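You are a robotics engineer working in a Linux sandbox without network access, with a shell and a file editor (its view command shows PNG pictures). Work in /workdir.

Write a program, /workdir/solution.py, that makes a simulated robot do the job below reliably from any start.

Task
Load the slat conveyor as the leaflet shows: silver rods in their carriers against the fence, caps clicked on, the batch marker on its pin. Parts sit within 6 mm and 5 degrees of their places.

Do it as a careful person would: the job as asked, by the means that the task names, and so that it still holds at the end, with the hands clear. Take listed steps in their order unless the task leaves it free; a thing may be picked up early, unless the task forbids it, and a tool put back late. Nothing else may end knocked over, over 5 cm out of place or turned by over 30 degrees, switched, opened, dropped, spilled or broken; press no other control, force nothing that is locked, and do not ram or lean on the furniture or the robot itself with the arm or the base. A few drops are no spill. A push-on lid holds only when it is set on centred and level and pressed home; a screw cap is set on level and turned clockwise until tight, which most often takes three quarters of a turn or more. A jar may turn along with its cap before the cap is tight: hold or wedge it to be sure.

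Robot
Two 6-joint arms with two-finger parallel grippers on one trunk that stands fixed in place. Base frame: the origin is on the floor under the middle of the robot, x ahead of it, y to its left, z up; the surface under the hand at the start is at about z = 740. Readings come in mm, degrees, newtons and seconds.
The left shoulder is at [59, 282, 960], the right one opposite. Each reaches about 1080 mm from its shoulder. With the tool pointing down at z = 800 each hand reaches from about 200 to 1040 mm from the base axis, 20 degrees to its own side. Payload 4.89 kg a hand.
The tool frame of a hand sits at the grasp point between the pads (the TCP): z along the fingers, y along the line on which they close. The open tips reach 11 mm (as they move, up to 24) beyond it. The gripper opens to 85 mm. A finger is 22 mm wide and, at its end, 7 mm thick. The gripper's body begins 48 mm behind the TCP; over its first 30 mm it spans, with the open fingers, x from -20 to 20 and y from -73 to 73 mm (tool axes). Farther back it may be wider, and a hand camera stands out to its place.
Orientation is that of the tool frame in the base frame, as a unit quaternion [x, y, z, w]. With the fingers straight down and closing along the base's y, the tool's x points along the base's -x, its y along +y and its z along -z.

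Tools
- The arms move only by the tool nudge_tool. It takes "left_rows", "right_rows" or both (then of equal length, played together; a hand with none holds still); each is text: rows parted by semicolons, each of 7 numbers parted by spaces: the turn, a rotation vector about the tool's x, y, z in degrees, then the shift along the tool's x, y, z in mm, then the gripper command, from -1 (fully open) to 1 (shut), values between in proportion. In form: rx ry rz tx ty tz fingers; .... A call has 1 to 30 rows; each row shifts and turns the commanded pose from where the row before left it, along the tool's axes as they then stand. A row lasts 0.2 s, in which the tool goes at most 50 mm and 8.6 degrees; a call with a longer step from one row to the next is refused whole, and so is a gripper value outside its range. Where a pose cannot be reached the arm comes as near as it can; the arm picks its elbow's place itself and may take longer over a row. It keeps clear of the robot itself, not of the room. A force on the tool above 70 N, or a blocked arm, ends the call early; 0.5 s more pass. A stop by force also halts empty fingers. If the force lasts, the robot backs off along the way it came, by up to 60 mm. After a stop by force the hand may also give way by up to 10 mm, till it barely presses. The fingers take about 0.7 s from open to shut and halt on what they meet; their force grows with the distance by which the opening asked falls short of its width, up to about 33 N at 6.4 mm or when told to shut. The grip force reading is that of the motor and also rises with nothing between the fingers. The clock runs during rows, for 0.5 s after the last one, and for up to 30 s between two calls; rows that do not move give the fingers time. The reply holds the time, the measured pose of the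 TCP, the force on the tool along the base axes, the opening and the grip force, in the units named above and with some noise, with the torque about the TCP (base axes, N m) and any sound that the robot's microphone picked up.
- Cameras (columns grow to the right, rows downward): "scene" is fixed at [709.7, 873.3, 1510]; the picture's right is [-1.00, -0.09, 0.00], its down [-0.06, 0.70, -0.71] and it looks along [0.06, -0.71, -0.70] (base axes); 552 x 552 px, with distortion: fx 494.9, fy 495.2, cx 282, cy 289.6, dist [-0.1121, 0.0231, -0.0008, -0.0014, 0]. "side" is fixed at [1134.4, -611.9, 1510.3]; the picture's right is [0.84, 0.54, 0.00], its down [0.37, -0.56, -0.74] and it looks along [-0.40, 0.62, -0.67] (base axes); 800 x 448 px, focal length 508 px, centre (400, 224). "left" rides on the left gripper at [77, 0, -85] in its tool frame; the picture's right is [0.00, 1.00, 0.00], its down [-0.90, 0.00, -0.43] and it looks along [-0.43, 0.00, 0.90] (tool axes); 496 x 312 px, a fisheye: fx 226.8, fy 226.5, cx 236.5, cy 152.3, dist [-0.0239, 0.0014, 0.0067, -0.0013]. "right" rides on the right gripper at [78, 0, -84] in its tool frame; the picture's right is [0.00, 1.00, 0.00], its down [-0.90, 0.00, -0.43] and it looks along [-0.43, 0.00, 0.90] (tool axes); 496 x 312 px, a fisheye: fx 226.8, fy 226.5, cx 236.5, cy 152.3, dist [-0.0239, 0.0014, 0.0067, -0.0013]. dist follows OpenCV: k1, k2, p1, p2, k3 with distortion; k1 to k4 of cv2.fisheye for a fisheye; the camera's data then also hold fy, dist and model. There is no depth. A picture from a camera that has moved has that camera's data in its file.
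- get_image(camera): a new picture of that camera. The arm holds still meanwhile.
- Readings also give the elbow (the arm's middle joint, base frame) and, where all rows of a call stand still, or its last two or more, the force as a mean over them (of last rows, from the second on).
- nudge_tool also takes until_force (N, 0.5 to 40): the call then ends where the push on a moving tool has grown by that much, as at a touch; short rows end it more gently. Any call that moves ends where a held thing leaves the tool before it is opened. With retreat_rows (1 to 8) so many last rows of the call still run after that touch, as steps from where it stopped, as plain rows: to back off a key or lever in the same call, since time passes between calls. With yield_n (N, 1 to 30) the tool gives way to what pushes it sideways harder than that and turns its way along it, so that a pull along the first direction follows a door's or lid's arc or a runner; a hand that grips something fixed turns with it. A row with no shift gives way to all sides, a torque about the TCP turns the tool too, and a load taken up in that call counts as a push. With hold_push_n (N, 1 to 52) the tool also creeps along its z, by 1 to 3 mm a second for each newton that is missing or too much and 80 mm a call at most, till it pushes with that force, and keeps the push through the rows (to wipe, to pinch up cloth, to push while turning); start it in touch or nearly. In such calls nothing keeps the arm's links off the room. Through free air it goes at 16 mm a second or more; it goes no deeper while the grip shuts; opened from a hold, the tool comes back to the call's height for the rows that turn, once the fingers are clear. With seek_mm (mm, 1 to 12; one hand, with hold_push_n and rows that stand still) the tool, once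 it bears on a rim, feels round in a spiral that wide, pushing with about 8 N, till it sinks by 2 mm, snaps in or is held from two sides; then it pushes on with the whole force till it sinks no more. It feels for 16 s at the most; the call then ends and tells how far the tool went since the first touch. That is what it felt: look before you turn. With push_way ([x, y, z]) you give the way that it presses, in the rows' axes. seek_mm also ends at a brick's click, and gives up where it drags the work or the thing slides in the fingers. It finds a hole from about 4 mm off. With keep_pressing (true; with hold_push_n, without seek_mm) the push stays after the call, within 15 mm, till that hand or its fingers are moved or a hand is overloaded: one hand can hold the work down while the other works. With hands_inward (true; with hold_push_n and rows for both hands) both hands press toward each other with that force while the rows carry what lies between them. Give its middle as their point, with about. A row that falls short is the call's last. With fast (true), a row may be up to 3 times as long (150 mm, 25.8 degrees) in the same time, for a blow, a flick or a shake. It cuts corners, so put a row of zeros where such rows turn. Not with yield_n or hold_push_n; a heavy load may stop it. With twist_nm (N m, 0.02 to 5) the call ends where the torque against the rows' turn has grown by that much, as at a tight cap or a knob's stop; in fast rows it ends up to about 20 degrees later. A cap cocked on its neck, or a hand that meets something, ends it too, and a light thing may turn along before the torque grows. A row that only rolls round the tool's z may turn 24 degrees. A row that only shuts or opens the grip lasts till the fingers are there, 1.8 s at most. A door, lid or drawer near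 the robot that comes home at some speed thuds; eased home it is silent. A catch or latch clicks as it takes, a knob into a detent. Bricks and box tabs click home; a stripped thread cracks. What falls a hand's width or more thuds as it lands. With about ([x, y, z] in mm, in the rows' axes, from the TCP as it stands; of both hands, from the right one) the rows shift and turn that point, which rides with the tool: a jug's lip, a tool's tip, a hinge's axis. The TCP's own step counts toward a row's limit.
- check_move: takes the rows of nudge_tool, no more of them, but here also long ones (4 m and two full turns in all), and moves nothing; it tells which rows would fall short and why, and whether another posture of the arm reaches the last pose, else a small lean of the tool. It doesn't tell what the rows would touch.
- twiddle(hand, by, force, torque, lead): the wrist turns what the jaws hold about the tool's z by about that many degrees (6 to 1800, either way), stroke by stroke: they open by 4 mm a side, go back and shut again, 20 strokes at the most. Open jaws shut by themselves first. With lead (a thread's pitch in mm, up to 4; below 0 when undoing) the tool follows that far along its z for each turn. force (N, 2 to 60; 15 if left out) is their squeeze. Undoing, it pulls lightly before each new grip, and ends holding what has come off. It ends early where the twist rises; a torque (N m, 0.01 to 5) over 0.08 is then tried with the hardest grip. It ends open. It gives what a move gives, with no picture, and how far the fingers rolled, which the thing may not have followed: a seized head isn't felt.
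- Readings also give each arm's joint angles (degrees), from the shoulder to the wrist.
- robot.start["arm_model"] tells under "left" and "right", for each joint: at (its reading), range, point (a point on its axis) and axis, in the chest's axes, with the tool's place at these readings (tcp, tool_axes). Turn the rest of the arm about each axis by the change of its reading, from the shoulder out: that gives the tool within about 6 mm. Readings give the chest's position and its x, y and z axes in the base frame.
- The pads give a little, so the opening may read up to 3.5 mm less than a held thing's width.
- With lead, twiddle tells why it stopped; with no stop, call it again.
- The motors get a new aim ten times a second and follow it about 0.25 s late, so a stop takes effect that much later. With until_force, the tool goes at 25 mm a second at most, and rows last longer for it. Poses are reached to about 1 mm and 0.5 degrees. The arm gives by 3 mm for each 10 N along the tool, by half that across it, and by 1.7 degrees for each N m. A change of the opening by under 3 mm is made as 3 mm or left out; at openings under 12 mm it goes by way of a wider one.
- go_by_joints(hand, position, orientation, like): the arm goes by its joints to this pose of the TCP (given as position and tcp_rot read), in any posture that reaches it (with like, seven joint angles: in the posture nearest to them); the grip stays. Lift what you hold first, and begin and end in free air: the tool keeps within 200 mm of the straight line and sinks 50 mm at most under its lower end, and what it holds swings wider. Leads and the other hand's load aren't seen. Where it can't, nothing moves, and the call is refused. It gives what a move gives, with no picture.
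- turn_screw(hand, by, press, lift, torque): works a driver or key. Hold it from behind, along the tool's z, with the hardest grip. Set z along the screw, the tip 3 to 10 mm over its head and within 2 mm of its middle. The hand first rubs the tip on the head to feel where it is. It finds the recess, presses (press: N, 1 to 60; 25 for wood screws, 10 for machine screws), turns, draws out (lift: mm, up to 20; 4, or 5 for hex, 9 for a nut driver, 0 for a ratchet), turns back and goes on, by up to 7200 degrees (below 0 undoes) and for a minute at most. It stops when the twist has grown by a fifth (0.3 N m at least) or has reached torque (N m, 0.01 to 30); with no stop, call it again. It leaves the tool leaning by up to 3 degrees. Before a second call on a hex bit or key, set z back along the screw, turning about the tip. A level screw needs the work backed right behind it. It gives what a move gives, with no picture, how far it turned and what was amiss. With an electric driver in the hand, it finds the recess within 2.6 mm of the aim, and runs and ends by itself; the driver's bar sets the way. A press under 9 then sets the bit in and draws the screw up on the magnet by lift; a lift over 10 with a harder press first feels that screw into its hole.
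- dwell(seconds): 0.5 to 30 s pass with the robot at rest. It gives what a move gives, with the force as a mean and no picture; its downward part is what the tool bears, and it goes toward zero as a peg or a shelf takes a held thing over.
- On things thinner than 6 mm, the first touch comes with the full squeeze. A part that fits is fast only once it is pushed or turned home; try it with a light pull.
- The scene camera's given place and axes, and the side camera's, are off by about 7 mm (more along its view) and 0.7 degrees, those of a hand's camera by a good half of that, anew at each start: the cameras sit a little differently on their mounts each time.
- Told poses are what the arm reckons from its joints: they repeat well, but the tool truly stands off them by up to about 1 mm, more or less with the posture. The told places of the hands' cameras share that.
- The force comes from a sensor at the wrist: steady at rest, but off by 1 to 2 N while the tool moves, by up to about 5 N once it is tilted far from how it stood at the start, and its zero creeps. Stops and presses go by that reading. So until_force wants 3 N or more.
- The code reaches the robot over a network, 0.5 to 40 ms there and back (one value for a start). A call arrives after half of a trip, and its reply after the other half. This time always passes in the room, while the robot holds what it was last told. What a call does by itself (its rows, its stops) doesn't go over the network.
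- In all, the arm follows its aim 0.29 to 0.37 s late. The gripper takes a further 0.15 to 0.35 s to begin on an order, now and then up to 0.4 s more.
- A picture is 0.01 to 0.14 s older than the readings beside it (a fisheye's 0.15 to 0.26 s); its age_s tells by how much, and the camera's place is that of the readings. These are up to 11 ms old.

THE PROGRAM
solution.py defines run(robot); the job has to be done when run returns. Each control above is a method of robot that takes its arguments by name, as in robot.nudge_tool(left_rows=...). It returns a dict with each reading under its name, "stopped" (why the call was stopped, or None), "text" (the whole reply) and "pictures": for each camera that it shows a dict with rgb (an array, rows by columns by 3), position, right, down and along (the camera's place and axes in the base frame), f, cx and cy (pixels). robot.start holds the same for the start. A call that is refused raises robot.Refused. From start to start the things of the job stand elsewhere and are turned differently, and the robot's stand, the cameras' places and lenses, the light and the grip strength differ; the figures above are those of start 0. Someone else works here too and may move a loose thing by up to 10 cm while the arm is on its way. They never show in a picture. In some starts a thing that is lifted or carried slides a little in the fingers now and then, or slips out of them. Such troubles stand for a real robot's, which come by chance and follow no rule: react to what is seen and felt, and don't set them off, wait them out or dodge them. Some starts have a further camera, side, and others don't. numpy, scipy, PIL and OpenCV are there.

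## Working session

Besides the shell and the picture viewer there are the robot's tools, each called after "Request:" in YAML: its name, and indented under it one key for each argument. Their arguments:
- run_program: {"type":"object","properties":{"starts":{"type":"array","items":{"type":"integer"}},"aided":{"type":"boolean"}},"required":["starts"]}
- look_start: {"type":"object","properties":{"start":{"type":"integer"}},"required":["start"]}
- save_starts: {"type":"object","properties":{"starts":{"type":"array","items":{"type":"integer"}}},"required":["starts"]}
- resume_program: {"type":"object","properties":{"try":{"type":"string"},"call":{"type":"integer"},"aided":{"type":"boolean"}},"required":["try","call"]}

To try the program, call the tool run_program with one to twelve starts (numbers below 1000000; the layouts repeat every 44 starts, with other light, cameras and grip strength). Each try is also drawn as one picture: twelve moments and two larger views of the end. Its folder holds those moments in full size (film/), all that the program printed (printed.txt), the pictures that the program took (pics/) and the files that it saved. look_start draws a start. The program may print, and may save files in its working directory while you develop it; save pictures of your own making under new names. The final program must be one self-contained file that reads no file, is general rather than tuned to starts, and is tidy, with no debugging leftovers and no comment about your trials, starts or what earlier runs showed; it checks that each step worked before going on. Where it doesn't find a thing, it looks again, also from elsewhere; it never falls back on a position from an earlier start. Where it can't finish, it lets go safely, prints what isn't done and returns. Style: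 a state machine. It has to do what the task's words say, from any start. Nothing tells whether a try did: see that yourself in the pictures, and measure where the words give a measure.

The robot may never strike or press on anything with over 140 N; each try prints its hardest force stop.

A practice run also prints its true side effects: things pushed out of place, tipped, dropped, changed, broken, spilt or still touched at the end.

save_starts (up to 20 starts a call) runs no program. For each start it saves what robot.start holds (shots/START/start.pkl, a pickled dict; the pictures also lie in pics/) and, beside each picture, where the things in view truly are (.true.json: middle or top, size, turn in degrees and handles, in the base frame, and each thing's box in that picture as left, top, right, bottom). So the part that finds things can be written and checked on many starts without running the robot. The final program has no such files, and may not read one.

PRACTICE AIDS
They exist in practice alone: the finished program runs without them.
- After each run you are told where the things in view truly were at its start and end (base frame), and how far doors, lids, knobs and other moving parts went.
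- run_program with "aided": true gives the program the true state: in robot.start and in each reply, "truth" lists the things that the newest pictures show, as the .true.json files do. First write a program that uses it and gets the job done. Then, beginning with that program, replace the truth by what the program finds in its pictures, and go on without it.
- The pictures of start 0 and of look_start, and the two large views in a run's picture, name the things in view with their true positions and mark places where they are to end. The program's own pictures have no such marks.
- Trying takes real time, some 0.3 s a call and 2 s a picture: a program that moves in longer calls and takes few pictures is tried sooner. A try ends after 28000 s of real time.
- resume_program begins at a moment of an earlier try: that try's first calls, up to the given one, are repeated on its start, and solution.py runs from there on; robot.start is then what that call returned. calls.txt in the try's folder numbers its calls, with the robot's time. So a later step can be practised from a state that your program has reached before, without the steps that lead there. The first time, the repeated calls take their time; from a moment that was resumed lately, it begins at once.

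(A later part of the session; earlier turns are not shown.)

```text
right [-170. -400.  260.   -0.    0.] None [ 0.2  0.7 -0.3] (array([140.62867492]), array([170.68604209])) [-4.8, 32.6, 0.0, 68.6, 101.6, 90.0, -4.3] 25.0
right [-100. -440.  200.   90.    0.] None [-0.4  0.2 -0.8] (array([99.36306579]), array([78.15958875])) [-7.4, 44.6, 0.0, 57.4, 102.1, 89.8, -97.1] 28.2
right [-100. -290.  190.   90.    0.] None [-0.1  0.4 -1.2] (array([81.6169944]), array([89.00598269])) [3.5, 48.5, 0.0, 52.0, 100.5, 89.8, -86.2] 30.0
right [-150. -110.  230.   -0.    0.] None [-0.   0.4 -1.5] (array([55.17414581]), array([157.82489175])) [16.7, 50.4, 0.0, 42.5, 92.9, 90.0, 17.3] 33.2
right [ -95. -100.  195.  -60.    0.] None [ 0.4  0.6 -1.2] (array([13.69821206]), array([98.2632885])) [16.2, 64.5, 0.0, 20.7, 85.1, 89.9, 76.8] 35.9
right [-150.  -90.  150.   -0.   55.] None [-0. -0. -1.] (array([221.57718289]), array([160.63789193])) [23.6, 50.1, 0.0, 86.5, 189.2, 109.7, 14.4] 38.9
park None

start 9: the program ran to its end; ended at 44 s after 29 calls; force stops 0; side effects: none; picture: runs/008_start9/film.png
truly, at the start (base frame, mm): medium silver rod middle [867.0, -346.0, 752.0], turned -91.0 degrees; thin silver rod middle [924.0, 471.0, 750.0], turned -62.0 degrees; thick silver rod middle [851.0, 293.0, 756.0], turned 89.0 degrees; thin silver rod middle [841.0, -260.0, 750.0], turned 75.0 degrees; medium silver rod middle [804.0, 376.0, 752.0], turned -95.0 degrees; thick silver rod middle [921.0, -435.0, 756.0], turned 120.0 degrees; thin silver rod middle [831.0, 236.0, 750.0], turned -90.0 degrees; batch marker middle [967.0, 376.0, 771.0], turned -50.0 degrees; blue rod cap middle [844.0, 66.0, 749.0], turned -7.0 degrees; red rod cap middle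 [759.0, -122.0, 749.0], turned -69.0 degrees; yellow rod cap middle [831.0, -127.0, 749.0], turned 15.0 degrees; red rod cap middle [822.0, 144.0, 749.0], turned 62.0 degrees; blue rod cap middle [806.0, -47.0, 749.0], turned 112.0 degrees; yellow rod cap middle [783.0, 23.0, 749.0], turned 38.0 degrees; red rod cap middle [757.0, 146.0, 749.0], turned -104.0 degrees
truly, at the end (base frame, mm): medium silver rod middle [867.0, -346.0, 752.0], turned -91.0 degrees; thin silver rod middle [924.0, 471.0, 750.0], turned -62.0 degrees; thick silver rod middle [851.0, 293.0, 756.0], turned 89.0 degrees; thin silver rod middle [841.0, -260.0, 750.0], turned 75.0 degrees; medium silver rod middle [804.0, 376.0, 752.0], turned -95.0 degrees; thick silver rod middle [921.0, -435.0, 756.0], turned 120.0 degrees; thin silver rod middle [831.0, 236.0, 750.0], turned -90.0 degrees; batch marker middle [967.0, 376.0, 771.0], turned -50.0 degrees; blue rod cap middle [844.0, 66.0, 749.0], turned -7.0 degrees; red rod cap middle [759.0, -122.0, 749.0], turned -69.0 degrees; yellow rod cap middle [831.0, -127.0, 749.0], turned 15.0 degrees; red rod cap middle [822.0, 144.0, 749.0], turned 62.0 degrees; blue rod cap middle [806.0, -47.0, 749.0], turned 112.0 degrees; yellow rod cap middle [783.0, 23.0, 749.0], turned 38.0 degrees; red rod cap middle [757.0, 146.0, 749.0], turned -104.0 degrees
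[1.013e+03 2.000e+00 5.000e-01]
park None
left [-170.  400.  260.    0.    0.] None [ 0.2 -0.4 -0.2] (array([91.44937391]), array([167.04251805])) [-8.4, 40.9, 0.0, 54.9, 95.8, 90.1, -7.9] 4.9
left [-100.  440.  200.  -90.    0.] None [ 0.4 -0.1 -0.7] (array([45.26751712]), array([75.0043346])) [-10.4, 55.2, 0.0, 37.9, 92.9, 90.2, -100.0] 8.2
left [-100.  290.  190.  -90.    0.] None [ 0.3 -0.6 -0.5] (array([37.61473417]), array([85.15768361])) [-0.3, 57.5, 0.0, 35.0, 92.4, 89.9, -89.8] 10.0
left [-150.  110.  230.    0.    0.] None [ 0.3  0.1 -1.6] (array([26.33626511]), array([162.37896025])) [12.2, 57.4, 0.0, 29.4, 86.8, 90.2, 12.5] 13.2
left [-125.  100.  195.   60.    0.] None [-0.7 -0.2 -1.5] (array([10.5873199]), array([102.09805927])) [12.4, 65.1, 0.0, 19.5, 84.6, 90.0, 72.8] 15.9
left [-150.   90.  150.    0.   55.] None [-0.8 -0.4 -1.3] (array([200.37438055]), array([164.43847378])) [17.6, 52.1, 0.0, 82.2, 188.0, 104.8, 10.5] 18.9
park None
right [-170. -400.  260.   -0.    0.] None [-0.5  0.5  0. ] (array([85.00631606]), array([166.1870758])) [-8.3, 42.0, 0.0, 53.0, 94.9, 89.8, -8.8] 25.8
right [-100. -440.  200.   90.    0.] None [-0.4  0.4 -1.2] (array([37.98823032]), array([74.24283999])) [-10.3, 56.5, 0.0, 35.4, 91.8, 89.8, -100.6] 29.0
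right [-100. -290.  190.   90.    0.] None [-0.5 -0.  -0.8] (array([32.52670011]), array([84.30458668])) [-0.2, 58.6, 0.0, 32.9, 91.5, 89.8, -90.5] 30.8
right [-150. -110.  230.   -0.    0.] None [-0.1  0.  -1.2] (array([24.25514358]), array([163.32138723])) [12.2, 58.1, 0.0, 28.0, 86.0, 90.1, 11.8] 34.0
right [-130. -100.  195.  -60.    0.] None [ 0.   0.  -1.5] (array([13.03637466]), array([102.94465872])) [12.5, 64.3, 0.0, 21.1, 85.5, 89.9, 71.9] 36.7
right [-150.  -90.  150.   -0.   55.] None [-1.   0.2 -0.7] (array([199.90409211]), array([165.17968455])) [17.3, 52.1, 0.0, 82.1, 187.9, 103.7, 9.9] 39.7
park None

start 10: the program ran to its end; ended at 43 s after 29 calls; force stops 0; side effects: none; picture: runs/008_start10/film.png
truly, at the start (base frame, mm): medium silver rod middle [714.0, -397.0, 752.0], turned -85.0 degrees; thin silver rod middle [782.0, 408.0, 750.0], turned -84.0 degrees; thick silver rod middle [691.0, 256.0, 756.0], turned 82.0 degrees; thin silver rod middle [699.0, -259.0, 750.0], turned 127.0 degrees; medium silver rod middle [759.0, 341.0, 752.0], turned -91.0 degrees; thick silver rod middle [710.0, -520.0, 756.0], turned 106.0 degrees; thin silver rod middle [648.0, 175.0, 750.0], turned -89.0 degrees; batch marker middle [975.0, 293.0, 771.0], turned 19.0 degrees; blue rod cap middle [717.0, -6.0, 749.0], turned 7.0 degrees; red rod cap middle [723.0, -110.0, 749.0], turned 129.0 degrees; yellow rod cap middle [573.0, -229.0, 749.0], turned -94.0 degrees; red rod cap middle [652.0, 105.0, 749.0], turned 8.0 degrees; blue rod cap middle [675.0, -150.0, 749.0], turned 17.0 degrees; yellow rod cap middle [728.0, 82.0, 749.0], turned 168.0 degrees; red rod cap middle [632.0, 34.0, 749.0], turned 15.0 degrees
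truly, at the end (base frame, mm): medium silver rod middle [714.0, -397.0, 752.0], turned -85.0 degrees; thin silver rod middle [782.0, 408.0, 750.0], turned -84.0 degrees; thick silver rod middle [691.0, 256.0, 756.0], turned 82.0 degrees; thin silver rod middle [699.0, -259.0, 750.0], turned 127.0 degrees; medium silver rod middle [759.0, 341.0, 752.0], turned -91.0 degrees; thick silver rod middle [710.0, -520.0, 756.0], turned 106.0 degrees; thin silver rod middle [648.0, 175.0, 750.0], turned -89.0 degrees; batch marker middle [975.0, 293.0, 771.0], turned 19.0 degrees; blue rod cap middle [717.0, -6.0, 749.0], turned 7.0 degrees; red rod cap middle [723.0, -110.0, 749.0], turned 129.0 degrees; yellow rod cap middle [573.0, -229.0, 749.0], turned -94.0 degrees; red rod cap middle [652.0, 105.0, 749.0], turned 8.0 degrees; blue rod cap middle [675.0, -150.0, 749.0], turned 17.0 degrees; yellow rod cap middle [728.0, 82.0, 749.0], turned 168.0 degrees; red rod cap middle [632.0, 34.0, 749.0], turned 15.0 degrees
[ 8.41e+02 -5.00e+01 -5.00e-01]
park None
left [-170.  400.  260.    0.    0.] None [ 0.2  0.3 -0.1] (array([239.90931736]), array([168.33996313])) [-6.1, 18.1, 0.0, 90.1, 108.0, 90.1, -6.5] 3.8
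left [-100.  440.  200.  -90.    0.] None [-0.  -0.5 -0.1] (array([203.28202536]), array([75.65719856])) [-8.8, 29.5, 0.0, 82.6, 112.1, 90.0, -99.3] 7.1
left [-100.  290.  190.  -90.    0.] None [-0.1  0.1 -0.5] (array([186.58353164]), array([88.24785147])) [3.7, 32.8, 0.0, 79.1, 111.8, 90.0, -86.8] 9.1
left [-150.  110.  230.    0.    0.] None [-0.2  0.2 -0.8] (array([153.2292706]), array([156.55336554])) [19.0, 33.7, 0.0, 71.5, 105.2, 90.2, 18.3] 12.4
left [-40. 100. 195.  60.   0.] None [ 0.4 -0.2 -1.1] (array([67.06100556]), array([98.32285581])) [17.2, 51.0, 0.0, 46.5, 97.3, 89.9, 76.6] 15.1
left [-150.   90.  150.    0.   55.] None [ 0.3  0.3 -0.6] (array([246.90683049]), array([158.70013725])) [27.5, 41.6, 0.0, 105.2, 198.7, 111.7, 16.2] 18.2
park None
right [-170. -400.  260.   -0.    0.] None [ 0.3 -0.2  0.2] (array([248.85101042]), array([160.12695167])) [-15.4, 16.6, 0.0, 92.0, 108.7, 89.9, -14.9] 24.3
right [-100. -440.  200.   90.    0.] None [ 0.2  0.2 -0.2] (array([207.75699155]), array([68.35577194])) [-17.2, 28.9, 0.0, 83.7, 112.6, 89.9, -106.6] 27.6
right [-100. -290.  190.   90.    0.] None [0.4 0.  0.1] (array([208.82559816]), array([81.02543727])) [-4.5, 29.7, 0.0, 83.9, 113.7, 90.0, -93.9] 29.6
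right [-150. -110.  230.   -0.    0.] None [0.2 0.5 0.3] (array([194.84764044]), array([163.26666867])) [11.3, 27.6, 0.0, 81.0, 108.8, 90.2, 11.7] 32.9
right [ -40. -100.  195.  -60.    0.] None [ 0.5  0.5 -0.7] (array([106.52731181]), array([104.19344129])) [10.3, 44.0, 0.0, 59.1, 103.1, 90.0, 70.8] 35.6
right [-150.  -90.  150.   -0.   55.] None [ 0.5  0.2 -0.4] (array([189.56612622]), array([163.98468496])) [18.2, 37.8, 0.0, 115.0, 206.5, 105.3, 11.0] 38.7
park None

start 12: the program ran to its end; ended at 42 s after 29 calls; force stops 0; side effects: none; picture: runs/008_start12/film.png
truly, at the start (base frame, mm): medium silver rod middle [745.0, -223.0, 752.0], turned -91.0 degrees; thin silver rod middle [700.0, 572.0, 750.0], turned -119.0 degrees; thick silver rod middle [793.0, 402.0, 756.0], turned 86.0 degrees; thin silver rod middle [708.0, -166.0, 750.0], turned 82.0 degrees; medium silver rod middle [735.0, 476.0, 752.0], turned -92.0 degrees; thick silver rod middle [748.0, -336.0, 756.0], turned 121.0 degrees; thin silver rod middle [741.0, 275.0, 750.0], turned -76.0 degrees; batch marker middle [1047.0, 417.0, 771.0], turned -9.0 degrees; blue rod cap middle [696.0, 152.0, 749.0], turned -175.0 degrees; red rod cap middle [662.0, 7.0, 749.0], turned -41.0 degrees; yellow rod cap middle [755.0, -103.0, 749.0], turned -105.0 degrees; red rod cap middle [625.0, 211.0, 749.0], turned 146.0 degrees; blue rod cap middle [770.0, -27.0, 749.0], turned 43.0 degrees; yellow rod cap middle [773.0, 133.0, 749.0], turned -34.0 degrees; red rod cap middle [722.0, 29.0, 749.0], turned 71.0 degrees
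truly, at the end (base frame, mm): medium silver rod middle [745.0, -223.0, 752.0], turned -91.0 degrees; thin silver rod middle [700.0, 572.0, 750.0], turned -119.0 degrees; thick silver rod middle [793.0, 402.0, 756.0], turned 86.0 degrees; thin silver rod middle [708.0, -166.0, 750.0], turned 82.0 degrees; medium silver rod middle [735.0, 476.0, 752.0], turned -92.0 degrees; thick silver rod middle [748.0, -336.0, 756.0], turned 121.0 degrees; thin silver rod middle [741.0, 275.0, 750.0], turned -76.0 degrees; batch marker middle [1047.0, 417.0, 771.0], turned -9.0 degrees; blue rod cap middle [696.0, 152.0, 749.0], turned -175.0 degrees; red rod cap middle [662.0, 7.0, 749.0], turned -41.0 degrees; yellow rod cap middle [755.0, -103.0, 749.0], turned -105.0 degrees; red rod cap middle [625.0, 211.0, 749.0], turned 146.0 degrees; blue rod cap middle [770.0, -27.0, 749.0], turned 43.0 degrees; yellow rod cap middle [773.0, 133.0, 749.0], turned -34.0 degrees; red rod cap middle [722.0, 29.0, 749.0], turned 71.0 degrees
[895. 102.   0.]
park None
left [-170.  400.  260.    0.    0.] None [ 0.   0.6 -0.2] (array([193.27218003]), array([156.43920446])) [-18.6, 24.9, 0.0, 80.5, 105.4, 90.0, -18.6] 4.3
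left [-100.  440.  200.  -90.    0.] None [ 0.2  0.1 -0.8] (array([146.42940907]), array([65.21895583])) [-19.9, 37.4, 0.0, 69.9, 107.4, 89.8, -109.7] 7.5
left [-100.  290.  190.  -90.    0.] None [-0.3  0.3 -0.6] (array([158.82742533]), array([76.68977548])) [-8.4, 36.5, 0.0, 73.0, 109.6, 89.8, -98.2] 9.3
left [-150.  110.  230.    0.    0.] None [-0.1  0.  -0.8] (array([163.35094632]), array([168.89231763])) [6.1, 32.2, 0.0, 73.9, 106.1, 90.0, 6.2] 12.6
left [-40. 100. 195.  60.   0.] None [ 0.2  0.7 -1. ] (array([71.44027088]), array([109.01630265])) [5.9, 50.1, 0.0, 48.2, 98.1, 89.9, 65.8] 15.2
left [-150.   90.  150.    0.   55.] None [ 0.  -0.4 -1.5] (array([212.68530462]), array([168.83222143])) [10.7, 39.6, 0.0, 111.1, 205.3, 98.8, 6.1] 18.2
park None
right [-170. -400.  260.   -0.    0.] None [ 0.8  0.2 -0.6] (array([187.7126152]), array([173.95806897])) [-1.0, 25.8, 0.0, 79.1, 104.9, 90.0, -0.9] 23.9
right [-100. -440.  200.   90.    0.] None [-0.1 -0.7 -0.9] (array([151.65964664]), array([80.92117089])) [-4.1, 36.8, 0.0, 70.8, 107.5, 90.1, -94.2] 27.1
right [-100. -290.  190.   90.    0.] None [ 1.  -0.1 -0.9] (array([124.85157584]), array([92.50053029])) [7.5, 41.8, 0.0, 63.8, 105.4, 90.0, -82.6] 28.9
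right [-150. -110.  230.   -0.    0.] None [ 0.   0.2 -1.3] (array([84.40054437]), array([153.62988236])) [21.3, 44.8, 0.0, 52.6, 97.4, 89.9, 21.3] 32.2
right [ -55. -100.  195.  -60.    0.] None [ 0.  -0.1 -1.8] (array([10.73417542]), array([95.28040224])) [19.7, 65.7, 0.0, 18.3, 83.9, 90.0, 79.6] 34.8
right [-150.  -90.  150.   -0.   55.] None [-0.2 -0.8 -1.4] (array([242.98920693]), array([156.8810768])) [29.7, 48.0, 0.0, 90.9, 190.2, 114.0, 18.1] 37.9
park None

start 14: the program ran to its end; ended at 43 s after 29 calls; force stops 0; side effects: none; picture: runs/008_start14/film.png
truly, at the start (base frame, mm): medium silver rod middle [777.0, -275.0, 752.0], turned -109.0 degrees; thin silver rod middle [778.0, 574.0, 750.0], turned -88.0 degrees; thick silver rod middle [684.0, 415.0, 756.0], turned 83.0 degrees; thin silver rod middle [676.0, -181.0, 750.0], turned 91.0 degrees; medium silver rod middle [702.0, 481.0, 752.0], turned -93.0 degrees; thick silver rod middle [789.0, -383.0, 756.0], turned 89.0 degrees; thin silver rod middle [647.0, 349.0, 750.0], turned -91.0 degrees; batch marker middle [817.0, 390.0, 771.0], turned -134.0 degrees; blue rod cap middle [630.0, 286.0, 749.0], turned 53.0 degrees; red rod cap middle [595.0, 117.0, 749.0], turned 154.0 degrees; yellow rod cap middle [584.0, -132.0, 749.0], turned 91.0 degrees; red rod cap middle [692.0, 278.0, 749.0], turned 52.0 degrees; blue rod cap middle [663.0, -119.0, 749.0], turned -104.0 degrees; yellow rod cap middle [648.0, 128.0, 749.0], turned -86.0 degrees; red rod cap middle [597.0, 67.0, 749.0], turned 90.0 degrees
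truly, at the end (base frame, mm): medium silver rod middle [777.0, -275.0, 752.0], turned -109.0 degrees; thin silver rod middle [778.0, 574.0, 750.0], turned -88.0 degrees; thick silver rod middle [684.0, 415.0, 756.0], turned 83.0 degrees; thin silver rod middle [676.0, -181.0, 750.0], turned 91.0 degrees; medium silver rod middle [702.0, 481.0, 752.0], turned -93.0 degrees; thick silver rod middle [789.0, -383.0, 756.0], turned 89.0 degrees; thin silver rod middle [647.0, 349.0, 750.0], turned -91.0 degrees; batch marker middle [817.0, 390.0, 771.0], turned -134.0 degrees; blue rod cap middle [630.0, 286.0, 749.0], turned 53.0 degrees; red rod cap middle [595.0, 117.0, 749.0], turned 154.0 degrees; yellow rod cap middle [584.0, -132.0, 749.0], turned 91.0 degrees; red rod cap middle [692.0, 278.0, 749.0], turned 52.0 degrees; blue rod cap middle [663.0, -119.0, 749.0], turned -104.0 degrees; yellow rod cap middle [648.0, 128.0, 749.0], turned -86.0 degrees; red rod cap middle [597.0, 67.0, 749.0], turned 90.0 degrees
[871. 104.   0.]
park None
left [-170.  400.  260.    0.    0.] None [0.  0.  0.2] (array([214.33971072]), array([155.58395799])) [-19.4, 21.7, 0.0, 85.0, 106.7, 90.1, -19.5] 4.6
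left [-100.  440.  200.  -90.    0.] None [ 0.2  0.1 -0.9] (array([168.49865691]), array([64.41828773])) [-20.6, 34.2, 0.0, 75.3, 109.7, 90.1, -110.7] 7.9
left [-100.  290.  190.  -90.    0.] None [ 0.8 -0.6 -0.3] (array([181.70688985]), array([76.24962747])) [-8.7, 33.4, 0.0, 78.2, 111.8, 90.1, -98.7] 9.8
left [-150.  110.  230.    0.    0.] None [ 0.4 -0.4 -1.2] (array([185.15589291]), array([168.83830298])) [6.1, 28.9, 0.0, 79.1, 108.4, 89.9, 5.9] 13.1
left [-40. 100. 195.  60.   0.] None [-0.2 -0.1 -0.9] (array([94.14346231]), array([108.97360788])) [6.0, 46.0, 0.0, 55.7, 101.6, 90.0, 65.9] 15.7
left [-150.   90.  150.    0.   55.] None [ 0.3  0.3 -1. ] (array([189.36986612]), array([168.65827323])) [10.9, 37.9, 0.0, 115.1, 207.6, 98.8, 6.2] 18.8
park None
right [-170. -400.  260.   -0.    0.] None [0.4 0.6 0. ] (array([208.74821746]), array([174.10889788])) [-0.9, 22.6, 0.0, 83.7, 106.3, 90.0, -0.8] 24.7
right [-100. -440.  200.   90.    0.] None [ 0.1  0.2 -0.8] (array([174.21018164]), array([80.95424946])) [-3.9, 33.6, 0.0, 76.3, 109.8, 90.2, -94.0] 28.0
right [-100. -290.  190.   90.    0.] None [ 0.   0.1 -0.9] (array([146.24863528]), array([92.9079578])) [8.0, 38.5, 0.0, 69.6, 108.0, 90.2, -82.0] 29.9
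right [-150. -110.  230.   -0.    0.] None [ 0.5  0.1 -0.7] (array([102.77360113]), array([152.82954285])) [22.2, 41.8, 0.0, 57.8, 99.4, 90.1, 22.1] 33.2
right [ -40. -100.  195.  -60.    0.] None [-0.3  0.1 -1.3] (array([17.41779443]), array([94.94871985])) [20.1, 62.6, 0.0, 24.5, 87.3, 90.2, 80.0] 35.9
right [-150.  -90.  150.   -0.   55.] None [ 0.2 -0.2 -0.8] (array([260.12597743]), array([156.00347921])) [31.0, 46.5, 0.0, 94.0, 191.2, 115.2, 19.2] 39.0
park None

start 15: the program ran to its end; ended at 44 s after 29 calls; force stops 0; side effects: none; picture: runs/008_start15/film.png
truly, at the start (base frame, mm): medium silver rod middle [745.0, -338.0, 752.0], turned -88.0 degrees; thin silver rod middle [855.0, 510.0, 750.0], turned -103.0 degrees; thick silver rod middle [745.0, 308.0, 756.0], turned 85.0 degrees; thin silver rod middle [758.0, -285.0, 750.0], turned 85.0 degrees; medium silver rod middle [757.0, 383.0, 752.0], turned -87.0 degrees; thick silver rod middle [831.0, -444.0, 756.0], turned 125.0 degrees; thin silver rod middle [720.0, 231.0, 750.0], turned -90.0 degrees; batch marker middle [1066.0, 314.0, 771.0], turned -133.0 degrees; blue rod cap middle [752.0, 82.0, 749.0], turned -4.0 degrees; red rod cap middle [674.0, -124.0, 749.0], turned -32.0 degrees; yellow rod cap middle [727.0, -85.0, 749.0], turned 162.0 degrees; red rod cap middle [674.0, 75.0, 749.0], turned -38.0 degrees; blue rod cap middle [646.0, -174.0, 749.0], turned 152.0 degrees; yellow rod cap middle [765.0, 15.0, 749.0], turned -7.0 degrees; red rod cap middle [643.0, 122.0, 749.0], turned -145.0 degrees
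truly, at the end (base frame, mm): medium silver rod middle [745.0, -338.0, 752.0], turned -88.0 degrees; thin silver rod middle [855.0, 510.0, 750.0], turned -103.0 degrees; thick silver rod middle [745.0, 308.0, 756.0], turned 85.0 degrees; thin silver rod middle [758.0, -285.0, 750.0], turned 85.0 degrees; medium silver rod middle [757.0, 383.0, 752.0], turned -87.0 degrees; thick silver rod middle [831.0, -444.0, 756.0], turned 125.0 degrees; thin silver rod middle [720.0, 231.0, 750.0], turned -90.0 degrees; batch marker middle [1066.0, 314.0, 771.0], turned -133.0 degrees; blue rod cap middle [752.0, 82.0, 749.0], turned -4.0 degrees; red rod cap middle [674.0, -124.0, 749.0], turned -32.0 degrees; yellow rod cap middle [727.0, -85.0, 749.0], turned 162.0 degrees; red rod cap middle [674.0, 75.0, 749.0], turned -38.0 degrees; blue rod cap middle [646.0, -174.0, 749.0], turned 152.0 degrees; yellow rod cap middle [765.0, 15.0, 749.0], turned -7.0 degrees; red rod cap middle [643.0, 122.0, 749.0], turned -145.0 degrees
[ 9.08e+02  4.00e+00 -5.00e-01]
park None
left [-170.  400.  260.    0.    0.] None [-0.1  0.2 -0.4] (array([182.37919641]), array([164.38510137])) [-10.2, 26.4, 0.0, 78.1, 104.3, 89.8, -10.8] 4.4
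left [-100.  440.  200.  -90.    0.] None [-0.2  0.3 -0.8] (array([139.24719194]), array([72.34616557])) [-12.2, 38.5, 0.0, 68.0, 106.4, 89.9, -102.8] 7.7
left [-100.  290.  190.  -90.    0.] None [-0.2  0.1 -1.1] (array([134.12011593]), array([83.82341599])) [-0.7, 40.1, 0.0, 66.8, 106.8, 89.9, -91.2] 9.5
left [-150.  110.  230.    0.    0.] None [ 0.   0.3 -1.3] (array([119.13987893]), array([162.06762684])) [13.5, 38.9, 0.0, 62.8, 101.7, 90.1, 12.8] 12.8
left [-40. 100. 195.  60.   0.] None [-0.6  0.1 -1.4] (array([28.54309344]), array([103.05958162])) [12.5, 59.5, 0.0, 30.4, 89.7, 90.1, 71.9] 15.5
left [-150.   90.  150.    0.   55.] None [-0.4  0.3 -1.1] (array([270.91339156]), array([163.62142139])) [19.9, 43.7, 0.0, 100.9, 197.9, 105.9, 11.4] 18.6
park None
right [-170. -400.  260.   -0.    0.] None [ 0.1 -0.6 -0.1] (array([188.46679801]), array([166.22164938])) [-9.3, 25.5, 0.0, 79.5, 105.0, 90.1, -8.9] 25.4
right [-100. -440.  200.   90.    0.] None [ 0.1 -0.2 -0.3] (array([146.87197522]), array([73.97161629])) [-11.5, 37.4, 0.0, 69.7, 107.0, 90.2, -101.1] 28.7
right [-100. -290.  190.   90.    0.] None [-0.1  0.  -0.3] (array([137.33095516]), array([85.57421696])) [0.1, 39.7, 0.0, 67.4, 106.9, 90.1, -89.5] 30.6
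right [-150. -110.  230.   -0.    0.] None [-0.  -0.  -0.2] (array([116.73020484]), array([160.24138893])) [14.3, 39.3, 0.0, 61.9, 101.2, 90.1, 14.7] 33.9
right [ -40. -100.  195.  -60.    0.] None [-0.3 -0.4 -0.5] (array([27.01302626]), array([101.46284808])) [13.0, 59.8, 0.0, 29.8, 89.6, 90.0, 73.5] 36.6
right [-150.  -90.  150.   -0.   55.] None [ 1.3  0.7 -1.4] (array([276.98951915]), array([162.14966905])) [21.2, 44.3, 0.0, 99.4, 196.7, 107.8, 13.1] 40.5
park None

start 16: the program ran to its end; ended at 42 s after 29 calls; force stops 0; side effects: none; picture: runs/008_start16/film.png
truly, at the start (base frame, mm): medium silver rod middle [723.0, -361.0, 752.0], turned -112.0 degrees; thin silver rod middle [655.0, 449.0, 750.0], turned -64.0 degrees; thick silver rod middle [707.0, 306.0, 756.0], turned 83.0 degrees; thin silver rod middle [708.0, -265.0, 750.0], turned 84.0 degrees; medium silver rod middle [692.0, 368.0, 752.0], turned -87.0 degrees; thick silver rod middle [764.0, -454.0, 756.0], turned 89.0 degrees; thin silver rod middle [679.0, 246.0, 750.0], turned -89.0 degrees; batch marker middle [863.0, 310.0, 771.0], turned -77.0 degrees; blue rod cap middle [698.0, 106.0, 749.0], turned 75.0 degrees; red rod cap middle [657.0, -164.0, 749.0], turned -68.0 degrees; yellow rod cap middle [678.0, -94.0, 749.0], turned 83.0 degrees; red rod cap middle [582.0, 62.0, 749.0], turned -154.0 degrees; blue rod cap middle [693.0, -3.0, 749.0], turned 164.0 degrees; yellow rod cap middle [636.0, 10.0, 749.0], turned 21.0 degrees; red rod cap middle [578.0, -99.0, 749.0], turned 154.0 degrees
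truly, at the end (base frame, mm): medium silver rod middle [723.0, -361.0, 752.0], turned -112.0 degrees; thin silver rod middle [655.0, 449.0, 750.0], turned -64.0 degrees; thick silver rod middle [707.0, 306.0, 756.0], turned 83.0 degrees; thin silver rod middle [708.0, -265.0, 750.0], turned 84.0 degrees; medium silver rod middle [692.0, 368.0, 752.0], turned -87.0 degrees; thick silver rod middle [764.0, -454.0, 756.0], turned 89.0 degrees; thin silver rod middle [679.0, 246.0, 750.0], turned -89.0 degrees; batch marker middle [863.0, 310.0, 771.0], turned -77.0 degrees; blue rod cap middle [698.0, 106.0, 749.0], turned 75.0 degrees; red rod cap middle [657.0, -164.0, 749.0], turned -68.0 degrees; yellow rod cap middle [678.0, -94.0, 749.0], turned 83.0 degrees; red rod cap middle [582.0, 62.0, 749.0], turned -154.0 degrees; blue rod cap middle [693.0, -3.0, 749.0], turned 164.0 degrees; yellow rod cap middle [636.0, 10.0, 749.0], turned 21.0 degrees; red rod cap middle [578.0, -99.0, 749.0], turned 154.0 degrees
[859.  -2.   0.]
park None
left [-170.  400.  260.    0.    0.] None [ 0.3 -0.2 -0.2] (array([229.59704061]), array([164.72785068])) [-10.3, 19.5, 0.0, 88.1, 107.6, 90.0, -10.2] 3.9
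left [-100.  440.  200.  -90.    0.] None [ 0.   0.1 -0.7] (array([189.81132133]), array([72.49230929])) [-12.5, 31.4, 0.0, 79.7, 110.9, 90.0, -102.3] 7.2
left [-100.  290.  190.  -90.    0.] None [ 0.2  0.1 -0.1] (array([181.63723399]), array([84.85003409])) [-0.2, 33.5, 0.0, 77.8, 111.1, 90.0, -90.0] 9.1
left [-150.  110.  230.    0.    0.] None [-0.1 -0.6 -0.9] (array([158.96143132]), array([160.03751309])) [15.0, 32.8, 0.0, 73.0, 105.8, 90.0, 15.0] 12.4
left [-40. 100. 195.  60.   0.] None [ 0.4 -0.5 -1.2] (array([70.88895449]), array([101.35472641])) [13.6, 50.3, 0.0, 47.9, 98.0, 89.9, 73.7] 15.1
left [-150.   90.  150.    0.   55.] None [ 0.1 -0.2 -1.3] (array([233.47417075]), array([161.61144474])) [22.6, 41.0, 0.0, 107.5, 201.7, 108.5, 13.4] 18.1
park None
right [-170. -400.  260.   -0.    0.] None [ 0.1  0.  -0.2] (array([229.88207608]), array([164.33800915])) [-10.7, 19.4, 0.0, 88.3, 107.7, 90.0, -10.7] 24.1
right [-100. -440.  200.   90.    0.] None [ 0.1 -0.3 -0.3] (array([189.8632576]), array([72.14575703])) [-13.0, 31.3, 0.0, 79.8, 111.1, 89.7, -102.9] 27.4
right [-100. -290.  190.   90.    0.] None [ 0.2 -0.2 -0.6] (array([182.54056135]), array([84.50099478])) [-0.5, 33.3, 0.0, 78.2, 111.4, 90.0, -90.4] 29.3
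right [-150. -110.  230.   -0.    0.] None [ 0.  -0.3 -1.5] (array([160.8285654]), array([160.37112422])) [14.6, 32.5, 0.0, 73.4, 106.0, 90.1, 14.5] 32.6
right [ -40. -100.  195.  -60.    0.] None [ 0.7  0.2 -1.2] (array([72.63591732]), array([101.64643442])) [13.3, 50.0, 0.0, 48.4, 98.2, 89.9, 73.4] 35.3
right [-150.  -90.  150.   -0.   55.] None [ 0.1  0.1 -1. ] (array([230.98937513]), array([161.87633372])) [22.2, 40.7, 0.0, 107.9, 201.8, 108.2, 13.2] 38.4
park None
```

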